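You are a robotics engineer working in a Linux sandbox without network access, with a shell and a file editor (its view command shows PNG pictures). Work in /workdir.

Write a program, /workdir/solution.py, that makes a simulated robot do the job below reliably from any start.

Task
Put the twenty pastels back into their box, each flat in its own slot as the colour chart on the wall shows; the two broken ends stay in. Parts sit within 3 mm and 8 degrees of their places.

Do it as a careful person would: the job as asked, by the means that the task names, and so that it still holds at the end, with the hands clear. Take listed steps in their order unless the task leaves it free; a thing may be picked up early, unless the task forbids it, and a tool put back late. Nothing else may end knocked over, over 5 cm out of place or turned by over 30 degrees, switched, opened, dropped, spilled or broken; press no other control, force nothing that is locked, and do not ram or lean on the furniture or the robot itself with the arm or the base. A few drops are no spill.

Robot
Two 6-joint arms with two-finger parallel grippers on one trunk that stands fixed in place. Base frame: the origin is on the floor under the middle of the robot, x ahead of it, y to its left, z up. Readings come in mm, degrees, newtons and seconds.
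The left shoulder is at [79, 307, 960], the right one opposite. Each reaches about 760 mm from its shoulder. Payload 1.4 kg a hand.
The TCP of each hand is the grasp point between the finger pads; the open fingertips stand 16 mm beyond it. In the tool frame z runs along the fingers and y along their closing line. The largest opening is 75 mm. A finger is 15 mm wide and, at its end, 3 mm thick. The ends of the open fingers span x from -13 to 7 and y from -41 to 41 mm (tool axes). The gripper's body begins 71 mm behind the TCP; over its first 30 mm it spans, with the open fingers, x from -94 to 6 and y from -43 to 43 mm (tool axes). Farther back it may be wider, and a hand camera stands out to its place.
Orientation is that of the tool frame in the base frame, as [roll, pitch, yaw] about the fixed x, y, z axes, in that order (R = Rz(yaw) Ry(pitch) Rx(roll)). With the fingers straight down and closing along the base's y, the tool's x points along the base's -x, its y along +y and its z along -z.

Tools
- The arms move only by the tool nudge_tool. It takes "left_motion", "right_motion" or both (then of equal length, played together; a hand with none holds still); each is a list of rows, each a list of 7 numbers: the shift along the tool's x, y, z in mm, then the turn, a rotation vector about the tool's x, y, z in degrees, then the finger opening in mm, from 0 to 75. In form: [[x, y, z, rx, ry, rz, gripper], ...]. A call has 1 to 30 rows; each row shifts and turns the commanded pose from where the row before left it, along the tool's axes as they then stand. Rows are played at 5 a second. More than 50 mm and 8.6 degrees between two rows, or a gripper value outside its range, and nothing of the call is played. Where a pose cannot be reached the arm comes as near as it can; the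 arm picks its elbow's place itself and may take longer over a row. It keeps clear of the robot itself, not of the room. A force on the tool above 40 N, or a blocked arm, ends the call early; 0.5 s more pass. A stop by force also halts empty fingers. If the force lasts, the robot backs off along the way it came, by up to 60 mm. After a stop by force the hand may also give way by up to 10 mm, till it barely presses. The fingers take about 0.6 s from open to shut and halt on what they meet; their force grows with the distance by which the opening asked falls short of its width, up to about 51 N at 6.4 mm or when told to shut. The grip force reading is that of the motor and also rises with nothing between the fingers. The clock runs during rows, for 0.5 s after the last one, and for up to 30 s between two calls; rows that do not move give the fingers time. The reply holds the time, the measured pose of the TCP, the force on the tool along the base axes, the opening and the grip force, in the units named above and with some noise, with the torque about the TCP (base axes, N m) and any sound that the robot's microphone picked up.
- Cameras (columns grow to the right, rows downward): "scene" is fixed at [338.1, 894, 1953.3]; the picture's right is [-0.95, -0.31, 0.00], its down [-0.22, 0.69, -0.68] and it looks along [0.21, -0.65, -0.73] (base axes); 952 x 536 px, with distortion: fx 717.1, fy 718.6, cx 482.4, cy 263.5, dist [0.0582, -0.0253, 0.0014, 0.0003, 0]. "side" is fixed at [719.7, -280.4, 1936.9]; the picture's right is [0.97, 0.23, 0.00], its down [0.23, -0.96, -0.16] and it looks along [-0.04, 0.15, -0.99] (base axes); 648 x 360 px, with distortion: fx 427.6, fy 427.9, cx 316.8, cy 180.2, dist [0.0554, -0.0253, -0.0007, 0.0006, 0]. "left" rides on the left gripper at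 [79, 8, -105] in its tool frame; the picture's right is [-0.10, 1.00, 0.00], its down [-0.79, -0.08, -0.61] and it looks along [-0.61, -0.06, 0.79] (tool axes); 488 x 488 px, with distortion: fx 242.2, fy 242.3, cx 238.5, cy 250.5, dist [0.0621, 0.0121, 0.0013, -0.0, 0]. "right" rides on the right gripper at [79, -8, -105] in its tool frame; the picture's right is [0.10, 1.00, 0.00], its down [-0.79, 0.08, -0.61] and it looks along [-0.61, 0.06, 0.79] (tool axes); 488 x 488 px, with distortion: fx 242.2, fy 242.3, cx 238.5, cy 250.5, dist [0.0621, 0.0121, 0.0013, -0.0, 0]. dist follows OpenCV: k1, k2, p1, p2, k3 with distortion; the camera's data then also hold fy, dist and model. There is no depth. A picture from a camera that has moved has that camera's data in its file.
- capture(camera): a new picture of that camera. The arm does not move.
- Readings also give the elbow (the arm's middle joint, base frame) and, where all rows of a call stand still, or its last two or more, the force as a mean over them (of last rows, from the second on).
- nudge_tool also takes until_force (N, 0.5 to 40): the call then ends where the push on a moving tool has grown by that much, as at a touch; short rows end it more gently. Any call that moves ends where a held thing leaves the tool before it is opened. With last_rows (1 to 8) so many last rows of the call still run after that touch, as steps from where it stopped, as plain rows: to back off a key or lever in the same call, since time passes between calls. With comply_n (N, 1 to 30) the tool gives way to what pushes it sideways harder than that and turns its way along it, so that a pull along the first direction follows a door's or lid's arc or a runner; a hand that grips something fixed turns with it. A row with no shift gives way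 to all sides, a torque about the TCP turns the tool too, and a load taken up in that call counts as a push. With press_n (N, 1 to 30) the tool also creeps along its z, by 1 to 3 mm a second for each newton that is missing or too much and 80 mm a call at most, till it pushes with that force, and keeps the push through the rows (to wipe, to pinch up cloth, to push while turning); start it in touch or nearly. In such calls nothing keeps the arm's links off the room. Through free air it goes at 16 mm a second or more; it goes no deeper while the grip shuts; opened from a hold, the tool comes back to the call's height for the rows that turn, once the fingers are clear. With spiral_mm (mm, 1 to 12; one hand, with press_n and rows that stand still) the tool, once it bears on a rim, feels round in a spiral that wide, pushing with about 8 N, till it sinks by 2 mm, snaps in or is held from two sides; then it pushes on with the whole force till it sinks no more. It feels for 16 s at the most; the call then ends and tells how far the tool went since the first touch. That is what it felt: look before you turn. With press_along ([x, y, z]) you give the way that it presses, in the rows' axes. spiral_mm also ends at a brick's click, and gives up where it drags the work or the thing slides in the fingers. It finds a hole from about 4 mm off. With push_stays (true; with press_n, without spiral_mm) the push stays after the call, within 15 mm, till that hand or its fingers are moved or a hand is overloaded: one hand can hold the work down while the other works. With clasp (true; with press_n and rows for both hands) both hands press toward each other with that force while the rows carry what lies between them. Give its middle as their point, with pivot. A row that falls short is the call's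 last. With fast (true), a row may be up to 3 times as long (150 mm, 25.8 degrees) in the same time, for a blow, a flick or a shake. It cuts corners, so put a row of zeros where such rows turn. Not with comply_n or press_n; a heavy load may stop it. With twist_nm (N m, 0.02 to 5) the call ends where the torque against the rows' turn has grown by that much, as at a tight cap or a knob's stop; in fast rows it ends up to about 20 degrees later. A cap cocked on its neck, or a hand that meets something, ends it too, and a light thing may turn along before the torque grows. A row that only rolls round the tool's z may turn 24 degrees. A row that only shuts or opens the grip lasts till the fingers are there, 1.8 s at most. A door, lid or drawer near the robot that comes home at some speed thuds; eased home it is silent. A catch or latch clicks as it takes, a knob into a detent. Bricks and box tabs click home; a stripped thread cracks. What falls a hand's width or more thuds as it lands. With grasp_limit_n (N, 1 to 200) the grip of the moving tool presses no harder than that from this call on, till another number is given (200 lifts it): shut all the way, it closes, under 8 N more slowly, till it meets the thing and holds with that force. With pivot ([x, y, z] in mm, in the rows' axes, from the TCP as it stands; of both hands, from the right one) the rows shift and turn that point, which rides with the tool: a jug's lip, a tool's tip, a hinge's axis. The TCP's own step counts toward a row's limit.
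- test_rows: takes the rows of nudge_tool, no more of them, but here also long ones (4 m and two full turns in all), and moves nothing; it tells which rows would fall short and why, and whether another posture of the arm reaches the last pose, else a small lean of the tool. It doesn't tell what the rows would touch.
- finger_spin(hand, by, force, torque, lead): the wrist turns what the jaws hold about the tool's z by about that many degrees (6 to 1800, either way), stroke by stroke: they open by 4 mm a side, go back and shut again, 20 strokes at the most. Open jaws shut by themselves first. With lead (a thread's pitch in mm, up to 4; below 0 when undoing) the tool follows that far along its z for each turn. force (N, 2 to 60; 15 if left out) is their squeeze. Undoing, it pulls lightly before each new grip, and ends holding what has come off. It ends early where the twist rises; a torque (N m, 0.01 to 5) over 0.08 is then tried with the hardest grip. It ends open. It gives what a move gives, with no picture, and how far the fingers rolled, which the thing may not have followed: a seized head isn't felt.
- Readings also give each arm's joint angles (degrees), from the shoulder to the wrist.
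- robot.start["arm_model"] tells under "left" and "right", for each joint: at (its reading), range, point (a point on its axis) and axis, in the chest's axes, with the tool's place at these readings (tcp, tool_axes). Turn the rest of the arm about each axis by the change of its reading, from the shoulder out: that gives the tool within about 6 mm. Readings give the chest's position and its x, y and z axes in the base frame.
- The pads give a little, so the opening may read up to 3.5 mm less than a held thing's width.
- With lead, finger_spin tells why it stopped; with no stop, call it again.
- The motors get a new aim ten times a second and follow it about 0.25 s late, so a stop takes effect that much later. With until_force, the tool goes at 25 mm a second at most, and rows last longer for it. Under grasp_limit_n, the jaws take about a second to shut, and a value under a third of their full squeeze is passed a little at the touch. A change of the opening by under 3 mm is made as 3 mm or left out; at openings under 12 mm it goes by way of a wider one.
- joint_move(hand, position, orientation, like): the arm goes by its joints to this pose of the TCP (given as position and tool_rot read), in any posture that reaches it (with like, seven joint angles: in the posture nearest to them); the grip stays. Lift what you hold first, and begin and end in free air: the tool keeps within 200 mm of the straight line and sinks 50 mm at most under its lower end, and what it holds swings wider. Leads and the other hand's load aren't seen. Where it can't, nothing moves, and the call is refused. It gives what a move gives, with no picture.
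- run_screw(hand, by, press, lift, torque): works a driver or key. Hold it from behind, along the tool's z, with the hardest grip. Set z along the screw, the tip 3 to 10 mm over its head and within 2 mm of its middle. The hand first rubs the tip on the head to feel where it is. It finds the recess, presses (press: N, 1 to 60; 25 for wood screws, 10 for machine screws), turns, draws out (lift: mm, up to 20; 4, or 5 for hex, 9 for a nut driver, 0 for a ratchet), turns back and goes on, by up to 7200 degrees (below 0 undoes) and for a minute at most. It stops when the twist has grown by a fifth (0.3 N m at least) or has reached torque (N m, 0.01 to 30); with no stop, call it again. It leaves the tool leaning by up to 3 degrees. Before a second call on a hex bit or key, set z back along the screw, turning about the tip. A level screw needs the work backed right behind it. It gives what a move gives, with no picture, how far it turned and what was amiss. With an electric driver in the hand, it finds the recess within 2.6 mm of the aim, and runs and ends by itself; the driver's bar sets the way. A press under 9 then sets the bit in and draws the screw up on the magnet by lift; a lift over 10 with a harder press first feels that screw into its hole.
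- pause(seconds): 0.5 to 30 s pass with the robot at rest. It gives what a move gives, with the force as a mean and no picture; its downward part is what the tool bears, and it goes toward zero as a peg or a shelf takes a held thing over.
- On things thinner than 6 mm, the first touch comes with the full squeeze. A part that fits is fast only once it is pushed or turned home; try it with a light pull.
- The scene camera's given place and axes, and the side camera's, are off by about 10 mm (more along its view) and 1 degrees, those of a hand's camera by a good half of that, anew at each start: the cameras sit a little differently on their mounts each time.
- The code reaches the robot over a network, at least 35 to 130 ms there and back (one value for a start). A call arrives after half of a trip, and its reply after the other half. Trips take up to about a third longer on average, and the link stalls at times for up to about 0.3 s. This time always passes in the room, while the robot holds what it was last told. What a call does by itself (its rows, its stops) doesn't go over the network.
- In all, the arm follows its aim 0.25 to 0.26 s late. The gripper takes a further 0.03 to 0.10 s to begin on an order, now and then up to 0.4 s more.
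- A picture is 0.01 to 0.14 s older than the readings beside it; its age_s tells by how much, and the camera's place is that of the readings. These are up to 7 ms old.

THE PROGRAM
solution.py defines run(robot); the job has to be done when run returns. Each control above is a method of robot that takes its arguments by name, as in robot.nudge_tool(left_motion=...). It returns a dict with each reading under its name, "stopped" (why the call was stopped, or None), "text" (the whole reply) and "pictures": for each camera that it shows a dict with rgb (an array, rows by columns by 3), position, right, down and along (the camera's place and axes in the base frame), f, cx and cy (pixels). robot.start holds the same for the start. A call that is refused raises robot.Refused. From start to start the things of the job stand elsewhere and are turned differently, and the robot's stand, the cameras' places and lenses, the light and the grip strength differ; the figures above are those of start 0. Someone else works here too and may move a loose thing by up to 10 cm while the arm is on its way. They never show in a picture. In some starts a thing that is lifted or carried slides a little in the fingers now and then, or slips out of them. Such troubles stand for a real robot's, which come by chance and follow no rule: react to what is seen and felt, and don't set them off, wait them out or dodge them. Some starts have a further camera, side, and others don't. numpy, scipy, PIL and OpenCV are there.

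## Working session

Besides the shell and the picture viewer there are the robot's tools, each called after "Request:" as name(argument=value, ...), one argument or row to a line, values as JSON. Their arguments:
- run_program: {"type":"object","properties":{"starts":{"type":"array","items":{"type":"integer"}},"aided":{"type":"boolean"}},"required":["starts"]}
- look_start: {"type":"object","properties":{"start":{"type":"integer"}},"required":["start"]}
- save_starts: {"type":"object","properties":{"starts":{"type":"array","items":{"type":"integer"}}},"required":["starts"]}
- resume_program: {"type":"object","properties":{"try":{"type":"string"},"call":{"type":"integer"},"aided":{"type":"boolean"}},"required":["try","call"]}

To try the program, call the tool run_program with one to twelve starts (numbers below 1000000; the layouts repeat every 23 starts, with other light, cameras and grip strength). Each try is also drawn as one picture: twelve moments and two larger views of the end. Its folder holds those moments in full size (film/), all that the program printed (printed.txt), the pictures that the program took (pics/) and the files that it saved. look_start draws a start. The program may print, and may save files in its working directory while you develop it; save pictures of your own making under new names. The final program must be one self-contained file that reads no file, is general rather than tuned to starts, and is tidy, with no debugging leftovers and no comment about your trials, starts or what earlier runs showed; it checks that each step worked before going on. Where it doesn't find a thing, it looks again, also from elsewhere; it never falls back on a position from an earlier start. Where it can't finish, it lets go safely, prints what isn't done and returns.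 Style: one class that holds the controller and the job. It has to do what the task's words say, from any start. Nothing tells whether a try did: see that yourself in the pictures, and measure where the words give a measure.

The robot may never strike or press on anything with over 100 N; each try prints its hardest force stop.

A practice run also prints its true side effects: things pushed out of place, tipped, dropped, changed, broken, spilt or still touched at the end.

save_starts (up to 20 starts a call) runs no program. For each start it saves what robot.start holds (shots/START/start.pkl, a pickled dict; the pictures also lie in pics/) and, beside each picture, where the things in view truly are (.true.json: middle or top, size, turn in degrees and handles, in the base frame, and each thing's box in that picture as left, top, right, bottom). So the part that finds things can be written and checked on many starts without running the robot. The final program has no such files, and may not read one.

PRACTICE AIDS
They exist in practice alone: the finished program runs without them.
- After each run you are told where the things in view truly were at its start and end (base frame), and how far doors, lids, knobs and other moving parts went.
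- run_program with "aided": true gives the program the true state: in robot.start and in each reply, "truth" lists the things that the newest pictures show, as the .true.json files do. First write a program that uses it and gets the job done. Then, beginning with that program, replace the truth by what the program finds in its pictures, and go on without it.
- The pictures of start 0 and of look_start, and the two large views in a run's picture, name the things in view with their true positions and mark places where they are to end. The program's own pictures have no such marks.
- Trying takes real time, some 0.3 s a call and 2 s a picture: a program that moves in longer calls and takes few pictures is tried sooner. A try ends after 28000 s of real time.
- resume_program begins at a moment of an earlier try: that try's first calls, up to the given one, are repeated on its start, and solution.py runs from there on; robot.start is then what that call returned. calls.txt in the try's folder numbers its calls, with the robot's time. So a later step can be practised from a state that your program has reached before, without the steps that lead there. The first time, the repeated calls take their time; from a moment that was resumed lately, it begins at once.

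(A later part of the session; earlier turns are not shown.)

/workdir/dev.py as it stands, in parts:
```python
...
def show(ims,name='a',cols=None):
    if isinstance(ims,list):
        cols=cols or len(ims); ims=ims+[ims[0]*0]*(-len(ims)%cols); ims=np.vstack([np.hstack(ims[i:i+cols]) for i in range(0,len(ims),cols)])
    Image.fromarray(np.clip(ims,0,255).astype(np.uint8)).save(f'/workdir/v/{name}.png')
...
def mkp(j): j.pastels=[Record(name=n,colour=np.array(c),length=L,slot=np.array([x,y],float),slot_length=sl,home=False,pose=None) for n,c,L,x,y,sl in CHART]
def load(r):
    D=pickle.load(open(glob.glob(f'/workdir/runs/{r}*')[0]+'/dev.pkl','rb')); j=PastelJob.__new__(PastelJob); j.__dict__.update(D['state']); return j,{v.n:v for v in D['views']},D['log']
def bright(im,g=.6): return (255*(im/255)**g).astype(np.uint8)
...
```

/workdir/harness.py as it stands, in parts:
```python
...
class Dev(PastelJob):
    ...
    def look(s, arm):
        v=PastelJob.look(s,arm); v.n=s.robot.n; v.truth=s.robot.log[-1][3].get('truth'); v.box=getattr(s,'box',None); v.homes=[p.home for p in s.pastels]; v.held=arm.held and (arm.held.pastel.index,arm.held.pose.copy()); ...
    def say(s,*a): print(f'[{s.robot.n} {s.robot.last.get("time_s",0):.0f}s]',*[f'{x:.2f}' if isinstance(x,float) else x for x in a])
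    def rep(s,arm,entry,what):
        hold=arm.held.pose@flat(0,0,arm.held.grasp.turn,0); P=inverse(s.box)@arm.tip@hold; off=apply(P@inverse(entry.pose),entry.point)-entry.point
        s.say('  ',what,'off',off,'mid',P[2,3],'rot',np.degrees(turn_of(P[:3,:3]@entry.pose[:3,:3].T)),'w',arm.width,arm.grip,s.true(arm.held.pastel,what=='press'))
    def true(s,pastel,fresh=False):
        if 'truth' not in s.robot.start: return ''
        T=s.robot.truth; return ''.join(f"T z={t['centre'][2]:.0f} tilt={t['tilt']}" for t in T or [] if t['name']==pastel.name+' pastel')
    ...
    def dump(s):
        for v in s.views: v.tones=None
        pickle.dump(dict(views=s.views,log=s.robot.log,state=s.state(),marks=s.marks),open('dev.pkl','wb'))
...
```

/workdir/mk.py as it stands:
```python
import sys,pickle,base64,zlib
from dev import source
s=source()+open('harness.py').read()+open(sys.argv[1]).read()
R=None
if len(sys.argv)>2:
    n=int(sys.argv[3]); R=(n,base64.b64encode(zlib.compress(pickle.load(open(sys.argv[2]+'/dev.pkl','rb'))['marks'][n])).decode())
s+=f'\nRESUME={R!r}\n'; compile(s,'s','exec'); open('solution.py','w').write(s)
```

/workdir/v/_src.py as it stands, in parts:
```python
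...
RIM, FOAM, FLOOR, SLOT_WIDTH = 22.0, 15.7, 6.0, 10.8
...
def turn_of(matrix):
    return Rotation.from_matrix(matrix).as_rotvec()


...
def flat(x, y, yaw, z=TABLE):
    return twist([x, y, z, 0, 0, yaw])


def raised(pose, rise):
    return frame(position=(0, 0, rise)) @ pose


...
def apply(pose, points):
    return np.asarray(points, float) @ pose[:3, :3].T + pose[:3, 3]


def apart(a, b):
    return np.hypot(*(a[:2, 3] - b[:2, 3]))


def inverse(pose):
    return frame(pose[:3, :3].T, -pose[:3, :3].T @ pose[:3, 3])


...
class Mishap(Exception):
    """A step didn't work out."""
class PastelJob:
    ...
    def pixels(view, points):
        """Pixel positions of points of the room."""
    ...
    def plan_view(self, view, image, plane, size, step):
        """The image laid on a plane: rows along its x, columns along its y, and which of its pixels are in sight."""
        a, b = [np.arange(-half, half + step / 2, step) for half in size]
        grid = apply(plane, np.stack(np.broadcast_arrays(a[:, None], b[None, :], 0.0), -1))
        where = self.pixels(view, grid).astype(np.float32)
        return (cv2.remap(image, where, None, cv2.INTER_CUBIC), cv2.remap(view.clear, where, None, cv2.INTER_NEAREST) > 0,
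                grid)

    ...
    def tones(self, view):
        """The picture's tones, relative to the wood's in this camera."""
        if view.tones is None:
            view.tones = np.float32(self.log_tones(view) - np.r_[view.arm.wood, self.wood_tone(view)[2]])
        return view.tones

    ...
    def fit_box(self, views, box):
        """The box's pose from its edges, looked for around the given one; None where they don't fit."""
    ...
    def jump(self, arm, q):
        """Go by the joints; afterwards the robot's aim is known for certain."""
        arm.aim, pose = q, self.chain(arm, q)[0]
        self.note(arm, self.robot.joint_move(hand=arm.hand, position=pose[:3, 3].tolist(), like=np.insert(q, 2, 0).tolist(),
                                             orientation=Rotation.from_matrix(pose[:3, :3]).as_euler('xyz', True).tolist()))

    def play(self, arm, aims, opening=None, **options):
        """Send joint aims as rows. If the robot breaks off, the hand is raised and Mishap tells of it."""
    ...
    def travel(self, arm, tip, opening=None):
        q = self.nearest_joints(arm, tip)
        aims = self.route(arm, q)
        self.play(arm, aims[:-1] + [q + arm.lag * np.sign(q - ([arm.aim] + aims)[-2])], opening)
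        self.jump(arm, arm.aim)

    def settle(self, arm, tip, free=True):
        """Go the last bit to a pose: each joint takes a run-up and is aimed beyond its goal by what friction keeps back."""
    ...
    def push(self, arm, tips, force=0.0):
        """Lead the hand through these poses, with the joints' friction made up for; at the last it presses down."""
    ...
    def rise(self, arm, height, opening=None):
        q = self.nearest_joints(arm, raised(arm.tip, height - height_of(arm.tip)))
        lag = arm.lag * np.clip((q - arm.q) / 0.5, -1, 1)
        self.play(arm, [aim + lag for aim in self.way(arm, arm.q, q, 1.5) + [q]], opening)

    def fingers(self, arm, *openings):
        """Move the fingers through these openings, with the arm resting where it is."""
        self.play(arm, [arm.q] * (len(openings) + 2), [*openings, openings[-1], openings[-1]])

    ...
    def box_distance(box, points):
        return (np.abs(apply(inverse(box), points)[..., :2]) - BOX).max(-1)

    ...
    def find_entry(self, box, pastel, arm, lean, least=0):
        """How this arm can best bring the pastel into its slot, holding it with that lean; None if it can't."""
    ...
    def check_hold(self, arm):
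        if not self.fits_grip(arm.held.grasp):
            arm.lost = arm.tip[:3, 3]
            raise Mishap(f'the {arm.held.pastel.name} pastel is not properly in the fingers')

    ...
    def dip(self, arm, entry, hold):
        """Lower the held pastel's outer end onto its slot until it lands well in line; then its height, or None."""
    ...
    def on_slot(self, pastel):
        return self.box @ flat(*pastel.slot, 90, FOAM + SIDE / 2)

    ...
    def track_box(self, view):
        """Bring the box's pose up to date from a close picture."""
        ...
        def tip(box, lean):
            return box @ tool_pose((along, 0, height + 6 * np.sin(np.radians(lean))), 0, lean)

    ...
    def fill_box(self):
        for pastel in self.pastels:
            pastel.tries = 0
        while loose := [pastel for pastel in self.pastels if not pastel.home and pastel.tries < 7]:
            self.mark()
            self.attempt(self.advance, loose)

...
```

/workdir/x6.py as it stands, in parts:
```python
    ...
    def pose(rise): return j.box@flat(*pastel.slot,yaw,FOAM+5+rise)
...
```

```bash
cd /workdir; python3 - <<'E'
from dev import *
import pickle
D=pickle.load(open('runs/020_start122/dev.pkl','rb')); print(sorted(D['marks'])[:14]); print(D['views'][60].truth[:2])
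E
cat > x8.py <<'E'

LIMIT=330
def seen(j,arm,entry,what):
    v=j.look(arm); b=j.fit_box([v],j.box); p=arm.held.pastel if arm.held else j.cur
    T=[t for t in j.robot.truth if t['name']==p.name+' pastel']; T=T and (T[0]['centre'],T[0]['yaw'],T[0]['tilt'])
    if b is None: return j.say('  SEEN',what,'nofit',T)
    P=inverse(b)@v.tip@j.hold; off=apply(P@inverse(entry.pose),entry.point)-entry.point
    j.say('  SEEN',what,'off',off,'mid',P[:3,3]-(*p.slot,0),'rot',np.degrees(turn_of(P[:3,:3]@entry.pose[:3,:3].T)),'box',apply(inverse(j.box),b[:3,3]),T)
def enter(self, arm):
        pastel, grasp = arm.held.pastel, arm.held.grasp
        self.cur=pastel
        hold = self.hold = arm.held.pose @ flat(0, 0, grasp.turn, 0)
        entry = self.find_entry(self.box, pastel, arm, grasp.lean, -3)
        self.say('INSERT', pastel.name, arm.hand, grasp.lean, entry.merit)
        over, presses = raised(entry.pose @ inverse(hold), 16), 0
        self.travel(arm, self.box @ raised(over, 20))
        for _ in range(7):
            self.settle(arm, self.box @ over)
            self.check_hold(arm)
            self.track_box(self.look(arm))
            height = self.dip(arm, entry, hold) if apart(arm.tip, self.box @ over) < 7 else None
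            if height is not None:
                seen(self,arm,entry,'dip')
                self.push(arm, [raised(arm.tip, part * min(-9 - height, -2)) for part in (0.3, 0.6, 1)], 3)
                self.rep(arm, entry, 'press')
                seen(self,arm,entry,'press')
                if apply(inverse(self.box) @ arm.tip, hold[:3, 3])[2] < FOAM + 3.1 - 0.6 * presses:
                    self.play(arm,[arm.q]*2)
                    seen(self,arm,entry,'relaxed')
                    self.fingers(arm, 16)
                    seen(self,arm,entry,'open')
                    arm.held, pastel.pose, pastel.misses = None, self.on_slot(pastel), []
                    self.rise(arm, FOAM + 30)
                    seen(self,arm,entry,'risen')
                    return
                self.rise(arm, over[2, 3] + 10)
                presses += 1
            if presses == 2:
                break
        raise Mishap(f'the {pastel.name} pastel does not go into its slot')
def insert(self,arm):
    p=arm.held.pastel; self.enter(arm); p.home=True
Dev.enter=enter; Dev.insert=insert
def experiment(j):
    for a in j.arms: j.jump(a,a.q)
    j.fill_box()
E
sed -i 's/v.width=arm.width; s.views.append(v); return v/v.width=arm.width\n        for u in s.views[-40:-30]: u.tones=None\n        s.views.append(v); return v/' harness.py; python3 mk.py x8.py runs/020_start122 168 2>&1 | tail -1
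```

```text
[161, 170, 202, 208, 235, 264, 289, 316, 341, 373, 381, 404, 431, 457]
[{'name': 'black pastel', 'centre': [379.0, 165.0, 765.0], 'size': [46.0, 10.0, 10.0], 'yaw': 151.0, 'tilt': 0, 'foot_top_z': [760.0, 770.0]}, {'name': 'dark grey pastel', 'centre': [539.0, 118.0, 765.0], 'size': [53.0, 10.0, 10.0], 'yaw': -72.0, 'tilt': 0, 'foot_top_z': [760.0, 770.0]}]
KeyError: 168
```

```bash
cd /workdir; sed -i "s/T=T and (T\[0\]\['centre'\],T\[0\]\['yaw'\],T\[0\]\['tilt'\])/T=T and (*map(int,T[0]['centre']),T[0]['yaw'],T[0]['tilt'],T[0]['foot_top_z'][0]-760)/" x8.py; python3 mk.py x8.py runs/020_start122 170 2>&1 | tail -1
```

```text
(no output)
```

Request:
resume_program(
  try="020_start122",
  call=170,
  aided=true,
)

```text
start 122: the program ran to its end; ended at 806 s after 330 calls; force stops 0; side effects: pastel box was pushed out of place; picture: runs/021_start122/film.png
truly, at the start (base frame, mm): black pastel middle [379.0, 165.0, 765.0], turned 151.0 degrees; dark grey pastel middle [539.0, 118.0, 765.0], turned -72.0 degrees; umber pastel middle [528.0, -158.0, 765.0], turned -142.0 degrees; navy blue pastel middle [359.0, -435.0, 765.0], turned 147.0 degrees; royal blue pastel middle [408.0, -163.0, 765.0], turned -65.0 degrees; sky blue pastel middle [515.0, -101.0, 765.0], turned 170.0 degrees; dark green pastel middle [377.0, 35.0, 765.0], turned 140.0 degrees; teal pastel middle [445.0, -283.0, 765.0], turned 3.0 degrees; light green pastel middle [499.0, -355.0, 765.0], turned -15.0 degrees; yellow pastel middle [495.0, 77.0, 765.0], turned -96.0 degrees; dark brown pastel middle [388.0, -320.0, 765.0], turned -71.0 degrees; sienna pastel middle [518.0, -416.0, 765.0], turned 30.0 degrees; violet pastel middle [545.0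, 20.0, 765.0], turned -131.0 degrees; magenta pastel middle [369.0, -79.0, 765.0], turned -15.0 degrees; red pastel middle [431.0, -403.0, 765.0], turned -101.0 degrees; dark orange pastel middle [443.0, 36.0, 765.0], turned 7.0 degrees
truly, at the end (base frame, mm): black pastel middle [355.0, -88.0, 771.0], turned 95.0 degrees; dark grey pastel middle [374.0, -89.0, 776.0], turned -85.0 degrees; umber pastel middle [517.0, -241.0, 765.0], turned -119.0 degrees; navy blue pastel middle [413.0, -83.0, 776.0], turned -85.0 degrees; royal blue pastel middle [368.0, -20.0, 765.0], turned -178.0 degrees; sky blue pastel middle [452.0, -80.0, 776.0], turned -85.0 degrees; dark green pastel middle [377.0, 35.0, 765.0], turned 140.0 degrees; teal pastel middle [445.0, -283.0, 765.0], turned 3.0 degrees; light green pastel middle [499.0, -355.0, 765.0], turned -15.0 degrees; yellow pastel middle [497.0, 78.0, 765.0], turned -96.0 degrees; dark brown pastel middle [358.0, -142.0, 776.0], turned -85.0 degrees; sienna pastel middle [377.0, -142.0, 776.0], turned 94.0 degrees; violet pastel middle [397.0, -141.0, 776.0], turned -84.0 degrees; magenta pastel middle [416.0, -140.0, 776.0], turned 95.0 degrees; red pastel middle [436.0, -136.0, 776.0], turned -86.0 degrees; dark orange pastel middle [443.0, 36.0, 765.0], turned 6.0 degrees
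.15 0.09] (531, -74, 784, -85.0, 3, 18.0)
[491 789s]    press off [0.13 -0.37 -6.66] mid 18.46 rot [-0.02 0.14 -0.22] w 9.00 32.10 T z=782 tilt=3
[492 789s]   SEEN press off [1.46 0.53 -5.87] mid [1.39 -4.08 19.21] rot [0.07 0.04 -0.19] box [-1.08 -0.79 -0.78] (531, -74, 781, -85.0, 2, 15.0)
[493 791s] MISHAP the yellow pastel does not go into its slot
[496 796s] lay 2.15
call limit
......................................................................................................................................................
......................................................................................................................................................
......................................................................................................................................................
......................................................................................................................................................
......................................................................................................................................................
......................................................................................................................................................
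......................................................................................................................................................
......................................................................................................................................................
......................................................................................................................................................
......................................................................................................................................................
......................................................................................................................................................
......................................................................................................................................................
......................................................................................................................................................
......................................................................................................................................................
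```

```bash
cd /workdir; grep -E "INSERT|SEEN|  dip|  press|MISHAP" runs/021_start122/printed.txt | sed -e 's/ [0-9]*s\]/]/' -e 's/rot \[[^]]*\]//' -e 's/\([0-9]\.[0-9]\)[0-9]/\1/g' -e 's/ mid \[/ m[/' -e 's/  */ /g' | grep -v relaxed | cut -c1-120 | head -90
```

```text
[178] INSERT magenta right 0 8
[183] dip off [-0.7 -1.1 -2.3] mid 22.8 w 9.1 34.1 T z=784 tilt=10
[184] SEEN dip off [-0.2 -0.6 -2.3] m[-0.2 3.8 22.8] box [-0.0 -0.3 -0.2] (419, -140, 784, 95.0, 10, 14.0)
[185] press off [-0.8 -1.7 -10.2] mid 14.8 w 9.1 33.8 T z=776 tilt=10
[186] SEEN press off [0.1 -0.6 -9.6] m[0.2 3.9 15.4] box [-0.4 -1.1 -0.9] (419, -140, 776, 95.0, 10, 7.0)
[190] SEEN open off [0.2 -0.7 -9.6] m[0.2 3.8 15.4] box [0.0 -1.7 0.1] (420, -140, 776, 95.0, 11, 6.0)
[192] SEEN risen off [-2.2 -1.6 17.1] m[-2.1 2.9 42.2] box [0.3 -2.6 0.3] (420, -140, 776, 95.0, 11, 6.0)
[198] INSERT sienna right 0 8
[203] dip off [-0.1 0.3 -3.7] mid 21.2 w 9.0 32.3 T z=782 tilt=10
[204] SEEN dip off [0.4 1.1 -3.9] m[0.5 5.7 21.0] box [0.0 -0.6 -0.2] (381, -143, 782, 95.0, 10, 13.0)
[205] press off [-0.8 -0.3 -9.9] mid 14.9 w 9.0 31.9 T z=777 tilt=10
[206] SEEN press off [-0.0 1.0 -9.3] m[0.0 5.6 15.6] box [-0.3 -1.1 -0.8] (380, -143, 777, 95.0, 10, 7.0)
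[210] SEEN open off [0.0 0.9 -9.2] m[0.1 5.5 15.6] box [0.1 -0.9 0.2] (380, -143, 776, 95.0, 11, 6.0)
[212] SEEN risen off [-1.1 0.4 17.3] m[-1.0 5.0 42.1] box [0.6 -2.1 0.4] (380, -143, 776, 95.0, 11, 6.0)
[220] INSERT red right 0 8
[225] dip off [0.3 0.1 -2.3] mid 22.6 w 9.1 32.2 T z=783 tilt=9
[226] SEEN dip off [0.6 0.4 -2.8] m[0.6 5.0 22.2] box [0.1 0.0 0.0] (439, -137, 783, -85.0, 9, 14.0)
[227] press off [0.3 -0.1 -9.5] mid 15.4 w 9.1 32.1 T z=777 tilt=10
[228] SEEN press off [0.7 0.9 -9.3] m[0.7 5.5 15.7] box [0.3 -0.9 -0.4] (439, -136, 777, -85.0, 10, 7.0)
[232] SEEN open off [0.7 0.9 -9.3] m[0.7 5.5 15.7] box [0.4 -1.1 1.0] (439, -136, 776, -85.0, 11, 6.0)
[234] SEEN risen off [-2.1 -0.1 17.4] m[-2.0 4.5 42.4] box [1.0 -1.6 0.8] (439, -136, 776, -85.0, 11, 6.0)
[240] INSERT dark brown right 0 8
[245] dip off [-0.9 -0.1 -1.4] mid 23.5 w 9.1 31.7 T z=785 tilt=10
[246] SEEN dip off [-0.5 0.1 -1.5] m[-0.5 4.7 23.5] box [-0.0 -0.0 -0.2] (360, -144, 785, -85.0, 10, 15.0)
[247] press off [-1.2 -0.1 -4.2] mid 20.7 w 9.1 32.4 T z=783 tilt=7
[248] SEEN press off [-0.4 0.9 -3.4] m[-0.4 5.5 21.5] box [-0.2 -0.7 -1.1] (360, -144, 783, -85.0, 7, 15.0)
[252] dip off [-0.6 0.3 -1.8] mid 23.3 w 9.1 32.4 T z=785 tilt=7
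[253] SEEN dip off [-0.0 0.4 -1.8] m[-0.0 4.9 23.2] box [0.1 0.1 -0.0] (361, -144, 785, -85.0, 7, 17.0)
[254] press off [-0.4 -0.1 -8.8] mid 16.1 w 9.1 32.2 T z=778 tilt=6
[255] SEEN press off [0.4 0.6 -8.4] m[0.4 5.1 16.6] box [-0.3 -0.7 -0.4] (361, -144, 778, -85.0, 6, 10.0)
[259] SEEN open off [3.5 0.5 -7.9] m[3.5 5.0 17.0] box [-2.0 -1.1 0.5] (359, -144, 776, -85.0, 11, 6.0)
[261] SEEN risen off [1.7 -0.2 19.3] m[1.8 4.3 44.2] box [-1.4 -2.0 0.0] (359, -144, 776, -85.0, 11, 6.0)
[269] INSERT light orange right 0 8
[274] dip off [0.5 -0.6 -1.4] mid 23.7 w 9.1 32.3 
[275] SEEN dip off [0.7 -0.1 -1.5] m[0.7 4.4 23.6] box [0.0 -0.2 -0.0] []
[276] press off [0.1 -1.7 -9.8] mid 15.3 w 9.1 32.3 
[277] SEEN press off [0.3 -0.2 -9.2] m[0.2 4.2 15.9] box [0.3 -1.2 -0.4] []
[281] SEEN open off [0.3 -0.3 -9.2] m[0.3 4.2 15.9] box [0.9 -2.4 0.5] []
[283] SEEN risen off [-2.3 -1.6 15.5] m[-2.2 2.9 40.6] box [0.1 -1.0 0.6] []
[291] INSERT white right 0 8
[295] MISHAP the box is not where it was
[309] INSERT violet right 22 8
[314] dip off [-1.6 -0.1 -2.6] mid 22.4 w 9.1 33.8 T z=783 tilt=11
[316] dip off [-0.8 -0.0 -2.3] mid 22.6 w 9.1 33.9 T z=783 tilt=10
[317] SEEN dip off [-0.5 -0.0 -2.1] m[-0.4 4.5 22.8] box [-0.0 0.2 -0.0] (397, -142, 783, -85.0, 10, 14.0)
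[318] press off [-0.3 -0.5 -9.3] mid 15.6 w 9.1 34.0 T z=776 tilt=10
[319] SEEN press off [0.0 0.1 -8.8] m[0.2 4.7 16.1] box [-0.1 -0.3 -0.8] (398, -142, 776, -85.0, 10, 7.0)
[323] SEEN open off [0.2 0.2 -8.0] m[0.4 4.8 16.9] box [0.6 -0.6 0.2] (398, -142, 776, -85.0, 11, 6.0)
[325] SEEN risen off [-0.4 -0.1 21.2] m[-0.3 4.4 46.1] box [1.1 -1.7 0.2] (398, -141, 776, -85.0, 11, 6.0)
[328] MISHAP the dark orange pastel is not where it was
[338] MISHAP the dark orange pastel is not where it was
[348] MISHAP the dark orange pastel is not where it was
[354] INSERT sky blue right 0 8
[359] dip off [0.5 0.4 -1.7] mid 23.1 w 9.1 31.2 T z=783 tilt=8
[360] SEEN dip off [1.0 0.5 -1.9] m[1.1 -4.1 23.0] box [-0.0 0.2 0.1] (454, -81, 783, -85.0, 8, 14.0)
[361] press off [0.6 -0.0 -8.3] mid 16.6 w 9.1 31.4 T z=777 tilt=8
[362] SEEN press off [0.6 0.4 -7.7] m[0.7 -4.1 17.2] box [0.3 -0.3 -0.6] (453, -81, 777, -85.0, 8, 8.0)
[366] SEEN open off [0.6 0.4 -7.8] m[0.7 -4.1 17.2] box [0.0 -1.8 0.6] (453, -81, 776, -85.0, 10, 6.0)
[368] SEEN risen off [-1.1 -0.7 18.3] m[-1.0 -5.2 43.5] box [-0.3 -1.6 0.8] (453, -81, 776, -85.0, 10, 6.0)
[376] INSERT peach right 22 8
[380] MISHAP the box is not where it was
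[394] INSERT navy blue right 0 8
[399] dip off [-0.0 1.0 -1.4] mid 23.5 w 9.1 31.1 T z=785 tilt=9
[400] SEEN dip off [0.6 1.5 -1.4] m[0.5 -3.1 23.4] box [0.0 -0.3 -0.1] (414, -84, 785, -85.0, 9, 16.0)
[401] press off [0.6 0.9 -10.3] mid 14.5 w 9.1 31.1 T z=777 tilt=9
[402] SEEN press off [0.7 1.6 -9.4] m[0.6 -2.9 15.4] box [0.3 -0.4 -0.5] (414, -83, 777, -85.0, 9, 8.0)
[406] SEEN open off [0.7 1.6 -9.4] m[0.6 -2.9 15.4] box [0.6 -2.0 0.6] (414, -83, 776, -85.0, 10, 6.0)
[408] SEEN risen off [-0.9 0.5 17.2] m[-0.9 -4.0 42.2] box [0.5 -2.7 0.3] (414, -83, 776, -85.0, 10, 6.0)
[427] INSERT black left 0 8
[432] dip off [-0.5 -0.6 -1.3] mid 23.6 w 9.4 15.0 T z=784 tilt=12
[433] SEEN dip off [-0.5 -1.8 -1.4] m[-0.5 -0.4 23.6] box [0.1 0.2 -0.1] (355, -86, 784, 95.0, 12, 14.0)
[434] press off [0.7 -1.5 -7.8] mid 17.3 w 9.4 15.7 T z=778 tilt=12
[435] SEEN press off [0.3 -3.0 -7.4] m[0.3 -1.5 17.7] box [0.4 0.6 -0.5] (356, -87, 778, 94.0, 12, 8.0)
[439] SEEN open off [1.6 -3.4 -6.8] m[1.5 -1.9 18.2] box [0.4 -0.4 0.4] (354, -88, 771, 95.0, 0, 6.0)
[441] SEEN risen off [0.7 -1.8 16.0] m[0.6 -0.5 40.9] box [0.5 -0.2 0.6] (354, -88, 771, 95.0, 0, 6.0)
[447] INSERT dark grey left 15 8
[452] dip off [-1.3 1.8 -2.2] mid 22.8 w 9.0 34.3 T z=784 tilt=9
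[454] dip off [-0.7 0.7 -2.6] mid 22.4 w 9.0 33.5 T z=783 tilt=10
[455] SEEN dip nofit (373, -88, 783, -86.0, 10, 14.0)
[456] press off [-0.7 0.7 -7.5] mid 17.5 w 9.0 33.7 T z=779 tilt=10
[457] SEEN press nofit (373, -88, 779, -86.0, 10, 9.0)
[461] SEEN open nofit (374, -89, 776, -85.0, 11, 6.0)
[463] SEEN risen nofit (374, -89, 776, -85.0, 11, 6.0)
[475] INSERT yellow right 28 8
[480] dip off [0.8 -0.5 -1.5] mid 23.6 w 9.0 32.3 T z=785 tilt=10
[481] SEEN dip off [1.5 0.2 -1.2] m[1.3 -4.3 23.9] box [-0.4 -0.5 -0.0] (530, -75, 785, -85.0, 10, 16.0)
[482] press off [0.4 -1.7 -6.0] mid 19.1 w 9.0 31.9 T z=782 tilt=4
[483] SEEN press off [0.9 -0.5 -5.1] m[0.8 -5.0 20.0] box [-0.2 -0.8 -1.0] (530, -75, 782, -85.0, 4, 15.0)
[487] dip off [1.9 0.7 -0.6] mid 24.3 w 9.0 31.5 T z=786 tilt=3
[489] dip off [0.9 0.4 -2.7] mid 22.3 w 9.0 31.8 T z=784 tilt=3
```

```bash
cd /workdir
cat > t75.py <<'E'
from dev import *
# rectified crops around one slot for views near the box: RUN name n0 n1
ims=[]
for a in sys.argv[1:]:
    run,name,n0,n1=a.split(':'); j,V,L=load(run); p=next(p for p in j.pastels if p.name==name.replace('_',' '))
    for n,v in V.items():
        if not int(n0)<=n<=int(n1) or j.box_distance(v.box,v.tip[:3,3])>30: continue
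        for q,h in zip(j.pastels,v.homes): q.home=h
        box=j.fit_box([v],v.box); ok=box is not None; box=box if ok else v.box
        im,_,_=j.plan_view(v,v.rgb,box@flat(p.slot[0],np.sign(p.slot[1])*28,180,16),(22,42),.2); im=bright(im,.6).copy()
        c=210+5*(np.sign(p.slot[1])*28-p.slot[1])
        cv2.rectangle(im,(int(c-p.slot_length*2.5),83),(int(c+p.slot_length*2.5),137),(255,0,0),1)
        cv2.putText(im,f"{run[-3:]} {v.n} {ok} {j.share:.2f}",(5,15),0,.5,(255,255,255)); ims.append(im)
show(ims,cols=3)
E
python3 t75.py 020_start119:white:245:300 020_start123:white:515:560 020_start122:white:414:440
```

```text
(no output)
```

View /workdir/v/a.png

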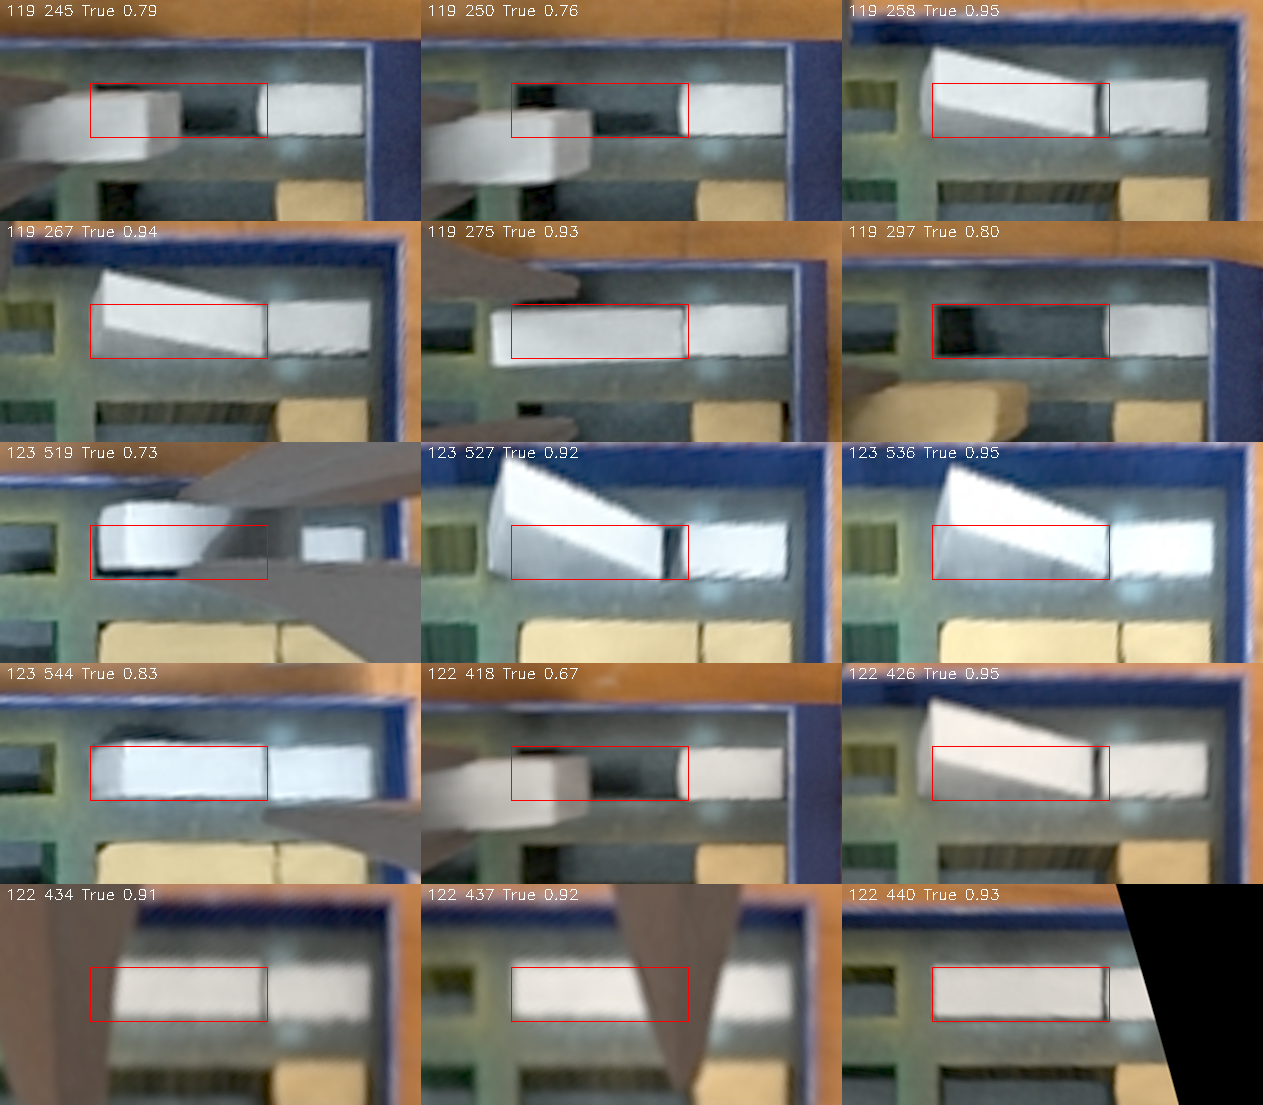

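```bash
cd /workdir; cat > t76.py <<'E'
from dev import *
# dataset of (view, box, pastel, truth state) for views with the camera on the robot's side of the box and an empty hand
out=[]
for run in sys.argv[1:]:
    j,V,L=load(run); last={}
    for n,v in V.items():
        for t in v.truth or []: last[t['name'][:-7]]=t
        if v.box is None or v.held or j.box_distance(v.box,v.tip[:3,3])>0 or v.width>5: continue
        for q,h in zip(j.pastels,v.homes): q.home=h
        box=j.fit_box([v],v.box)
        if box is None: continue
        v.tones=None
        out.append(Record(run=run,view=v,box=box,truth={t['name'][:-7]:t for t in v.truth or []},share=j.share))
pickle.dump(out,open('v/shove_views.pkl','wb')); print(len(out))
E
time python3 t76.py 020_start119 020_start120 020_start122 020_start123
cat > t77.py <<'E'
from dev import *
D=pickle.load(open('v/shove_views.pkl','rb')); j=PastelJob.__new__(PastelJob); mkp(j); ims=[]
for name in sys.argv[1].replace('_',' ').split(','):
  p=next(p for p in j.pastels if p.name==name); seen={}
  for d in D:
    t=d.truth.get(name); tip=apply(inverse(d.box),d.view.tip[:3,3])
    if not t or t['centre'][2]<770 or abs(tip[0]-p.slot[0])>25: continue
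    key=(d.run,t['centre'][2])
    if key in seen: continue
    seen[key]=1
    im,_,_=j.plan_view(d.view,d.view.rgb,d.box@flat(p.slot[0]+3,np.sign(p.slot[1])*28,180,15),(20,38),.25); im=np.clip(im*2.2,0,255).astype(np.uint8)
    cv2.putText(im,f"{d.run[-3:]} {d.view.n} {name} {t['centre'][2]-760:.0f}/{t['tilt']}",(5,12),0,.45,(255,255,255)); ims.append(im)
show(ims[:28],cols=4)
E
python3 t77.py black,dark_grey,umber,navy_blue
```

```text
92
real	0m14.802s
user	0m23.345s
sys	0m1.199s
```

View /workdir/v/a.png

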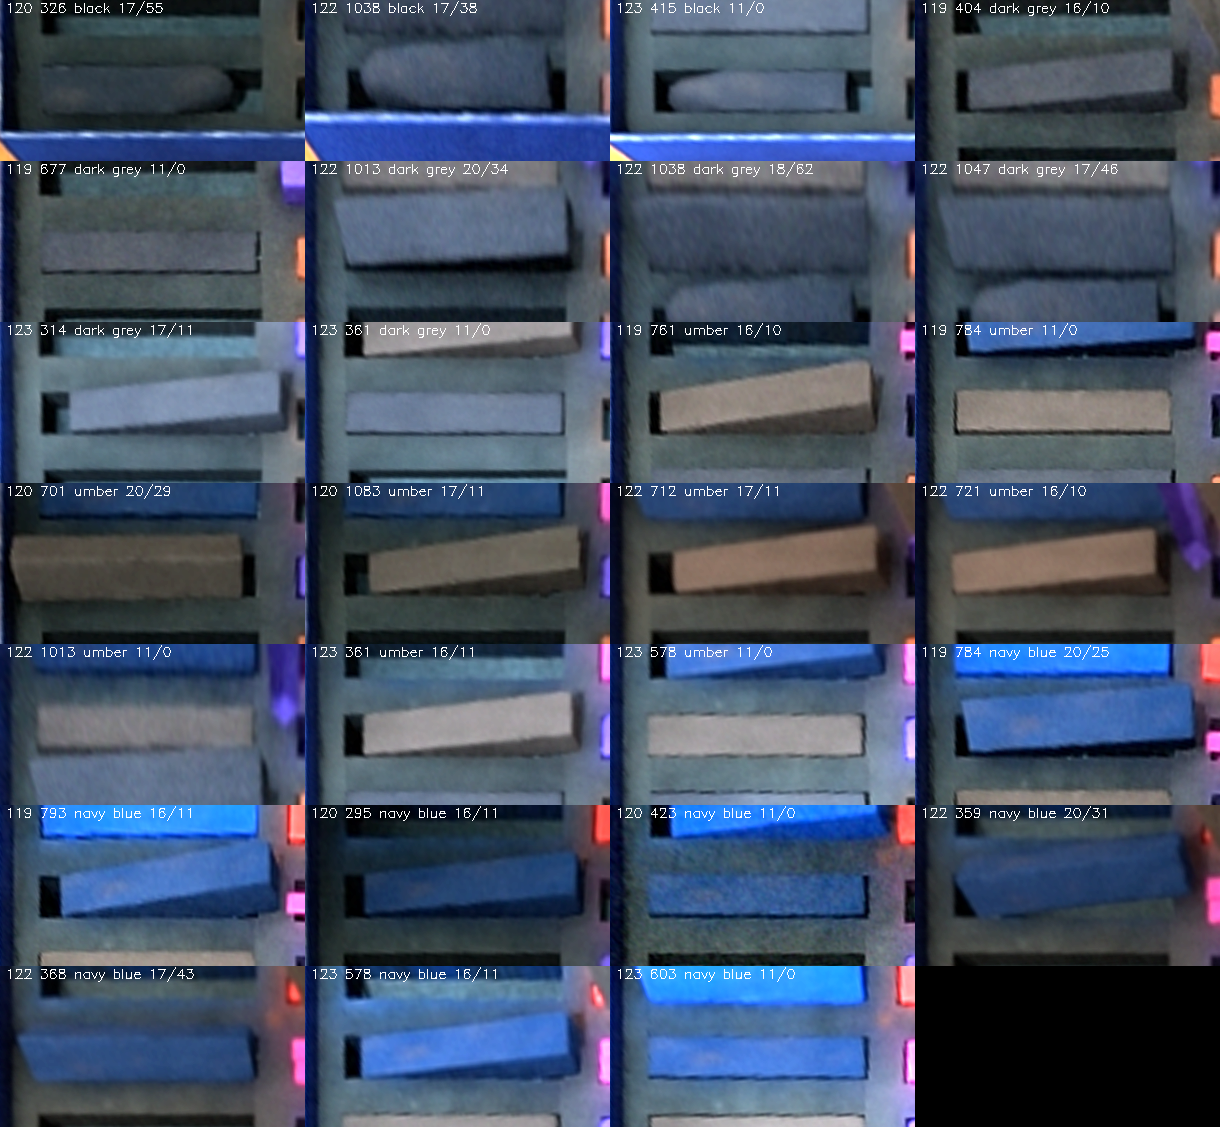

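```bash
cd /workdir; cat > t78.py <<'E'
from dev import *
D=pickle.load(open('v/shove_views.pkl','rb')); j=PastelJob.__new__(PastelJob); mkp(j)
for p in j.pastels: p.size=min(p.slot_length-1.4,p.length+5); p.worn=p.name=='black'
def edges(view,box,p):
    eye=apply(inverse(box),view.pose[:3,3]); slope=(p.slot[0]+5-eye[0])/(eye[2]-FOAM)
    xs=np.arange(0,15.1,.25); out=[]; tones=j.tones(view)
    for side in (-1,1):
        ys=np.sign(p.slot[1])*side*p.size*np.linspace(.15,.35,12)*(0.6 if p.worn else 1)
        w=j.pixels(view,apply(box,np.stack(np.broadcast_arrays(p.slot[0]+xs[:,None],p.slot[1]+ys,15),-1)))[...,::-1].T
        prof=np.stack([map_coordinates(tones[...,k],w,order=1).mean(0) for k in range(3)],1)
        own=prof[4:14].mean(0)
        d=(p.colour-FT)*(1,1,.1); g=-gaussian_filter1d(prof@d/(d@(p.colour-FT)),2,order=1)*4
        k=14+g[14:52].argmax()
        out.append((xs[k],g[k],own,map_coordinates(view.clear,w[:,:,:40],order=0).mean()))
    return slope,out
F=[]
for d in D:
    pts=[(p.slot[0]-9.7,p.slot[1]+y,15) for p in j.pastels for y in (-10,0,10) if p.slot[0]>-80]
    w=j.pixels(d.view,apply(d.box,pts))[...,::-1].T; c=map_coordinates(d.view.clear,w,order=0)>0
    d.foam=np.median(np.stack([map_coordinates(j.tones(d.view)[...,k],w,order=1) for k in range(3)],1)[c],0); F.append(d.foam)
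print('foam',np.mean(F,0),np.std(F,0))
R={}
for d in D:
  FT=d.foam
  for p in j.pastels:
    t=d.truth.get(p.name); tip=apply(inverse(d.box),d.view.tip[:3,3])
    if not t or abs(tip[0]-p.slot[0])>26 or t['centre'][2]<0: continue
    z=t['centre'][2]-760; st='empty' if z<8 else 'seated' if z<12 else 'ramp' if t['tilt']<15 and z<18 else 'rolled' if z<19 else 'high'
    slope,o=edges(d.view,d.box,p)
    if min(o[0][3],o[1][3])<1: continue
    R.setdefault(st,[]).append((slope,o[0][0],o[1][0],o[0][1],o[1][1],np.linalg.norm(((o[0][2]+o[1][2])/2-p.colour)[:2])/np.linalg.norm((p.colour-FT)[:2]),p.name,d.run[-3:],d.view.n))
for st,r in R.items():
    A=np.array([x[:6] for x in r]); print(st,len(r)); print('  pct',*[np.percentile(A[:,k],[0,5,50,95,100]).round(1).tolist() for k in range(6)],sep='\n    ')
    if st in('rolled','high'):
        for x in r: print('     ',np.array(x[:6]),*x[6:])
pickle.dump(R,open('v/R.pkl','wb'))
E
python3 t78.py
```

```text
foam [ -0.55  -0.61  -0.64] [  0.10   0.07   0.12]
empty 115
  pct
    [0.4, 0.4, 0.5, 1.0, 1.2]
    [3.5, 3.8, 5.5, 12.8, 12.8]
    [3.5, 3.5, 5.5, 12.8, 12.8]
    [-0.0, 0.0, 0.1, 0.4, 2.0]
    [-0.0, 0.0, 0.1, 0.4, 1.6]
    [0.1, 0.3, 0.7, 3.2, 23.3]
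ramp 47
  pct
    [0.5, 0.5, 0.6, 1.0, 1.1]
    [5.8, 8.4, 10.8, 12.8, 12.8]
    [3.5, 5.5, 8.0, 12.3, 12.8]
    [0.0, 0.1, 0.2, 0.5, 1.1]
    [0.1, 0.1, 0.2, 0.5, 0.6]
    [0.0, 0.0, 0.0, 0.2, 0.4]
seated 100
  pct
    [0.4, 0.4, 0.7, 1.2, 1.5]
    [3.8, 5.2, 6.6, 7.8, 12.8]
    [5.2, 5.8, 6.8, 8.6, 12.8]
    [0.1, 0.1, 0.2, 0.4, 0.6]
    [0.0, 0.1, 0.2, 0.4, 0.6]
    [0.0, 0.0, 0.0, 0.2, 0.2]
high 13
  pct
    [0.6, 0.6, 0.6, 1.0, 1.3]
    [6.8, 7.4, 10.5, 12.6, 12.8]
    [4.0, 5.8, 10.5, 12.8, 12.8]
    [0.0, 0.0, 0.2, 0.4, 0.4]
    [0.1, 0.1, 0.2, 0.4, 0.5]
    [0.0, 0.0, 0.1, 0.2, 0.3]
      [  0.55  12.00  12.75   0.20   0.17   0.01] red 119 351
      [  0.57  11.50  12.75   0.14   0.21   0.26] sky blue 119 483
      [  0.56  10.75  11.00   0.20   0.22   0.01] magenta 119 556
      [  0.56  10.50  10.00   0.21   0.16   0.02] violet 119 677
      [  0.82  10.00  10.50   0.06   0.13   0.02] navy blue 119 784
      [  0.62  10.50  10.50   0.42   0.52   0.09] umber 120 701
      [  0.61  10.00   7.50   0.37   0.38   0.06] umber 120 710
      [  0.57   7.75   8.00   0.25   0.28   0.03] magenta 122 188
      [  0.59   9.25   7.00   0.07   0.10   0.24] navy blue 122 359
      [  0.57   7.75   7.75   0.23   0.23   0.03] violet 122 483
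      [  0.59  12.75  10.50   0.15   0.17   0.23] teal 122 573
      [  1.28   6.75   4.00   0.02   0.07   0.20] dark grey 122 1013
      [  0.80  12.50  10.75   0.34   0.32   0.07] light green 123 904
rolled 23
  pct
    [0.4, 0.4, 0.6, 1.4, 1.5]
    [3.5, 4.8, 8.5, 12.7, 12.8]
    [4.2, 5.3, 8.2, 12.0, 12.8]
    [0.0, 0.1, 0.2, 0.4, 0.5]
    [-0.0, 0.0, 0.2, 0.6, 0.7]
    [0.0, 0.0, 0.2, 1.0, 1.3]
      [  0.57   7.25   7.25   0.26   0.25   0.26] sky blue 119 492
      [  0.44   6.50   6.50   0.23   0.22   0.22] sky blue 119 527
      [  0.55   9.50   9.75   0.20   0.25   0.05] magenta 119 565
      [  0.56   9.25   9.25   0.20   0.21   0.05] violet 119 686
      [  0.93   9.50   7.00   0.25   0.26   0.32] sky blue 119 820
      [  0.61   6.75   6.25   0.34   0.22   0.75] black 120 326
      [  0.62   6.50   6.50   0.24   0.22   0.69] black 120 335
      [  0.43   4.75   4.25   0.31   0.48   1.28] black 120 400
      [  0.56   5.00   5.25   0.17   0.60   0.99] black 120 630
      [  0.58   9.25   9.25   0.23   0.26   0.04] magenta 122 197
      [  0.58   8.25   8.75   0.20   0.11   0.25] navy blue 122 368
      [  0.58   8.50   8.75   0.23   0.22   0.05] violet 122 492
      [  0.59   7.75   8.00   0.29   0.19   0.31] teal 122 582
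      [  0.74   8.50   8.50   0.17   0.11   0.24] navy blue 122 712
      [  0.73   8.25   8.50   0.19   0.11   0.22] navy blue 122 721
      [  0.44   7.75   8.00   0.26   0.17   0.24] navy blue 122 744
      [  1.43   3.50   5.75   0.01  -0.01   0.69] dark grey 122 1038
      [  1.24  12.25  12.25   0.18   0.51   0.96] black 122 1038
      [  1.47  12.75   7.50   0.09   0.02   0.47] dark grey 122 1047
      [  1.28  12.75  12.75   0.52   0.66   0.77] black 122 1047
      [  0.58   8.50   8.50   0.23   0.23   0.09] royal blue 123 603
      [  0.57   8.50   8.25   0.23   0.23   0.10] royal blue 123 612
      [  0.77   9.25   9.50   0.40   0.37   0.06] light green 123 930
```

```bash
cd /workdir; cat > t79.py <<'E'
from dev import *
D=pickle.load(open('v/shove_views.pkl','rb')); j=PastelJob.__new__(PastelJob); mkp(j)
for p in j.pastels: p.size=min(p.slot_length-1.4,p.length+5); p.worn=p.name=='black'
def edges(view,box,p):
    eye=apply(inverse(box),view.pose[:3,3]); slope=(p.slot[0]+5-eye[0])/(eye[2]-FOAM)
    xs=np.arange(0,15.1,.25); out=[]; light=(view.rgb/255.)**2.2
    for side in (-1,1):
        ys=np.sign(p.slot[1])*side*p.size*np.linspace(.05,.35,14)*(0.6 if p.worn else 1)
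        w=j.pixels(view,apply(box,np.stack(np.broadcast_arrays(p.slot[0]+xs[:,None],p.slot[1]+ys,FOAM),-1)))[...,::-1].T
        prof=np.stack([map_coordinates(light[...,k],w,order=1).mean(0) for k in range(3)],1)
        g=np.linalg.norm(gaussian_filter1d(prof,2,order=1,axis=0),axis=1)*4/np.linalg.norm(prof[4:40].mean(0))
        k=10+g[10:50].argmax()
        out.append((xs[k],g[k],map_coordinates(view.clear,w[:,:,:40],order=0).mean()))
    return slope,out
R={}
for d in D:
  for p in j.pastels:
    t=d.truth.get(p.name); tip=apply(inverse(d.box),d.view.tip[:3,3])
    if not t or abs(tip[0]-p.slot[0])>26 or t['centre'][2]<0: continue
    z=t['centre'][2]-760; st='empty' if z<8 else 'seated' if z<12 else 'ramp' if t['tilt']<15 and z<18 else 'rolled' if z<19 else 'high'
    slope,o=edges(d.view,d.box,p)
    if min(o[0][2],o[1][2])<1: continue
    R.setdefault(st,[]).append((slope,o[0][0],o[1][0],o[0][1],o[1][1],p.name,d.run[-3:],d.view.n))
for st,r in R.items():
    A=np.array([x[:5] for x in r]); print(st,len(r),*[np.percentile(A[:,k],[0,5,50,95,100]).round(2).tolist() for k in range(1,5)])
    for x in r:
        ok=max(abs(x[1]-5.3),abs(x[2]-5.3))<1
        if st!='empty' and ok!=(st=='seated') or st=='rolled': print('     ',np.array(x[:5]),*x[5:],'!!'*(ok!=(st=='seated')))
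E
python3 t79.py
```

```text
empty 114 [2.5, 5.0, 5.25, 12.25, 12.25] [2.5, 5.0, 5.25, 5.5, 12.25] [0.47, 0.74, 0.92, 1.44, 7.27] [0.49, 0.64, 0.9, 1.26, 3.63]
ramp 47 [2.5, 8.25, 9.25, 11.68, 12.25] [6.0, 6.0, 6.5, 7.75, 8.25] [0.12, 0.22, 0.34, 0.43, 0.44] [0.2, 0.25, 0.43, 0.57, 0.59]
seated 98 [4.5, 4.5, 5.0, 5.5, 12.25] [4.5, 4.5, 5.0, 5.5, 12.25] [0.17, 0.26, 0.7, 0.91, 1.0] [0.19, 0.29, 0.67, 0.92, 1.01]Traceback (most recent call last):
  File "/workdir/t79.py", line 28, in <module>
    if st!='empty' and ok!=(st=='seated') or st=='rolled': print('     ',np.array(x[:5]),*x[5:],'!!'*(ok!=(st=='seated')))
                                                                                                ~~~~^^~~~~~~~~~~~~~~~~~~~
TypeError: can't multiply sequence by non-int of type 'numpy.bool'
```

```bash
cd /workdir; sed -i "s/'!!'\*(ok!=(st=='seated'))/'!!'*int(ok!=(st=='seated'))/" t79.py; python3 t79.py | tail -n +3
```

```text
seated 98 [4.5, 4.5, 5.0, 5.5, 12.25] [4.5, 4.5, 5.0, 5.5, 12.25] [0.17, 0.26, 0.7, 0.91, 1.0] [0.19, 0.29, 0.67, 0.92, 1.01]
      [  1.47   6.25   6.50   0.28   0.26] umber 122 1013 !!
      [  0.45  12.25  12.25   0.46   0.35] navy blue 123 603 !!
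      [  0.45  12.25  12.25   0.46   0.34] navy blue 123 612 !!
high 13 [6.0, 6.0, 9.5, 12.25, 12.25] [6.0, 6.15, 9.25, 11.8, 12.25] [0.03, 0.08, 0.4, 0.66, 0.66] [0.11, 0.12, 0.43, 0.71, 0.72]
      [  0.57   6.00   6.25   0.65   0.70] magenta 122 188 !!
      [  0.57   6.00   6.00   0.66   0.72] violet 122 483 !!
rolled 23 [3.5, 4.05, 7.0, 12.25, 12.25] [3.5, 3.78, 7.0, 11.48, 12.25] [0.22, 0.23, 0.35, 0.66, 0.76] [0.17, 0.2, 0.37, 0.71, 0.76]
      [  0.57   8.00   5.00   0.34   0.37] sky blue 119 492 
      [  0.44   4.00   4.00   0.56   0.52] sky blue 119 527 
      [  0.55   8.00   8.00   0.40   0.55] magenta 119 565 
      [  0.56   7.75   7.75   0.39   0.51] violet 119 686 
      [  0.93   7.75   7.50   0.67   0.72] sky blue 119 820 
      [  0.61   5.75   5.75   0.37   0.38] black 120 326 !!
      [  0.62   6.00   5.75   0.38   0.39] black 120 335 !!
      [  0.43   8.25   3.50   0.25   0.23] black 120 400 
      [  0.56   5.25  10.50   0.34   0.20] black 120 630 
      [  0.58   7.75   7.50   0.43   0.50] magenta 122 197 
      [  0.58   5.00   5.25   0.25   0.22] navy blue 122 368 !!
      [  0.58   7.00   7.00   0.40   0.47] violet 122 492 
      [  0.59   5.00   8.50   0.28   0.28] teal 122 582 
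      [  0.74   6.75   7.00   0.22   0.24] navy blue 122 712 
      [  0.73   6.75   6.75   0.25   0.26] navy blue 122 721 
      [  0.44   3.50   3.75   0.62   0.46] navy blue 122 744 
      [  1.43  12.25  10.75   0.23   0.17] dark grey 122 1038 
      [  1.24  12.25  11.25   0.23   0.32] black 122 1038 
      [  1.47  12.25  12.25   0.25   0.23] dark grey 122 1047 
      [  1.28  11.50  11.50   0.42   0.43] black 122 1047 
      [  0.58   4.50   5.00   0.32   0.25] royal blue 123 603 !!
      [  0.57   4.50   4.75   0.35   0.26] royal blue 123 612 !!
      [  0.77   7.25   7.50   0.76   0.76] light green 123 930 
```

```bash
cd /workdir; ls shots | head -30 | tr '\n' ' '; ls v | tr '\n' ' '; python3 - <<'E'
import json,glob
t=json.load(open(glob.glob('start0/pics/000_scene*.true.json')[0])) if glob.glob('start0/pics/000_scene*.true.json') else None
print(t and str(t)[:300])
E
```

```text
0 1 10 11 12 13 14 15 16 17 18 19 2 20 21 22 3 4 5 6 7 8 9 R.pkl _src.py a.png b.png ba.pkl fing.pkl m0.png m1.png m2.png m3.png p3_old.py shove_views.pkl slots.pkl None
```

View /workdir/start0/pics/000_scene.png

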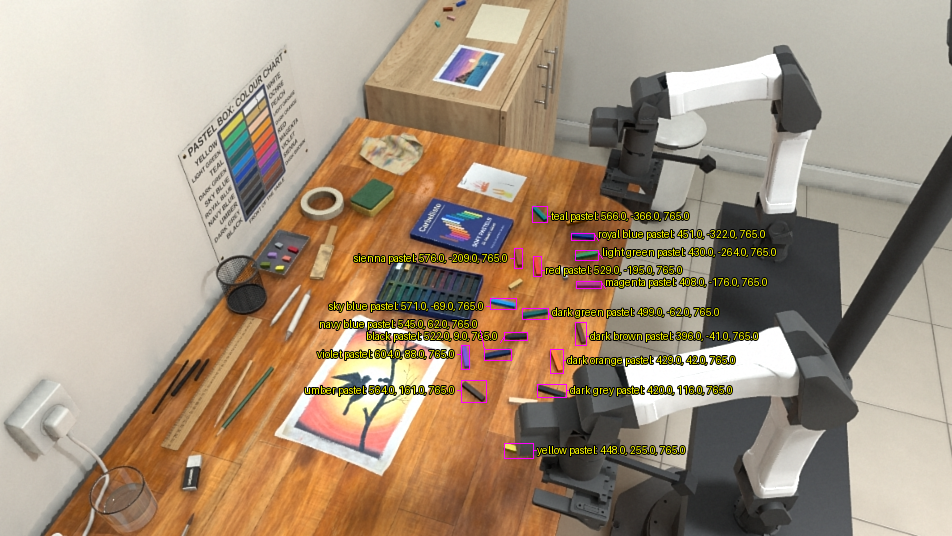

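```bash
cd /workdir; python3 - <<'E'
from dev import *
ims=[]
for r in ('020_start119','020_start123'):
    j,V,L=load(r)
    vs=sorted(V.values(),key=lambda v:-v.pose[2,2])[:2]
    for v in vs: ims.append(cv2.resize(v.rgb[:200],None,fx=1.3,fy=1.3,interpolation=cv2.INTER_CUBIC))
s=np.array(Image.open('shots/0/pics/'+[f for f in os.listdir('shots/0/pics') if f.endswith('scene.png')][0]).convert('RGB'))
M=cv2.getPerspectiveTransform(np.float32([[178,153],[287,43],[318,165],[220,266]]),np.float32([[0,0],[634,0],[634,520],[0,520]]))
c=cv2.warpPerspective(s,M,(634,520),flags=cv2.INTER_CUBIC)
show(np.vstack([np.hstack(ims[:2]),np.hstack(ims[2:]),np.hstack([c,c*0])]))
E
```

```text
(no output)
```

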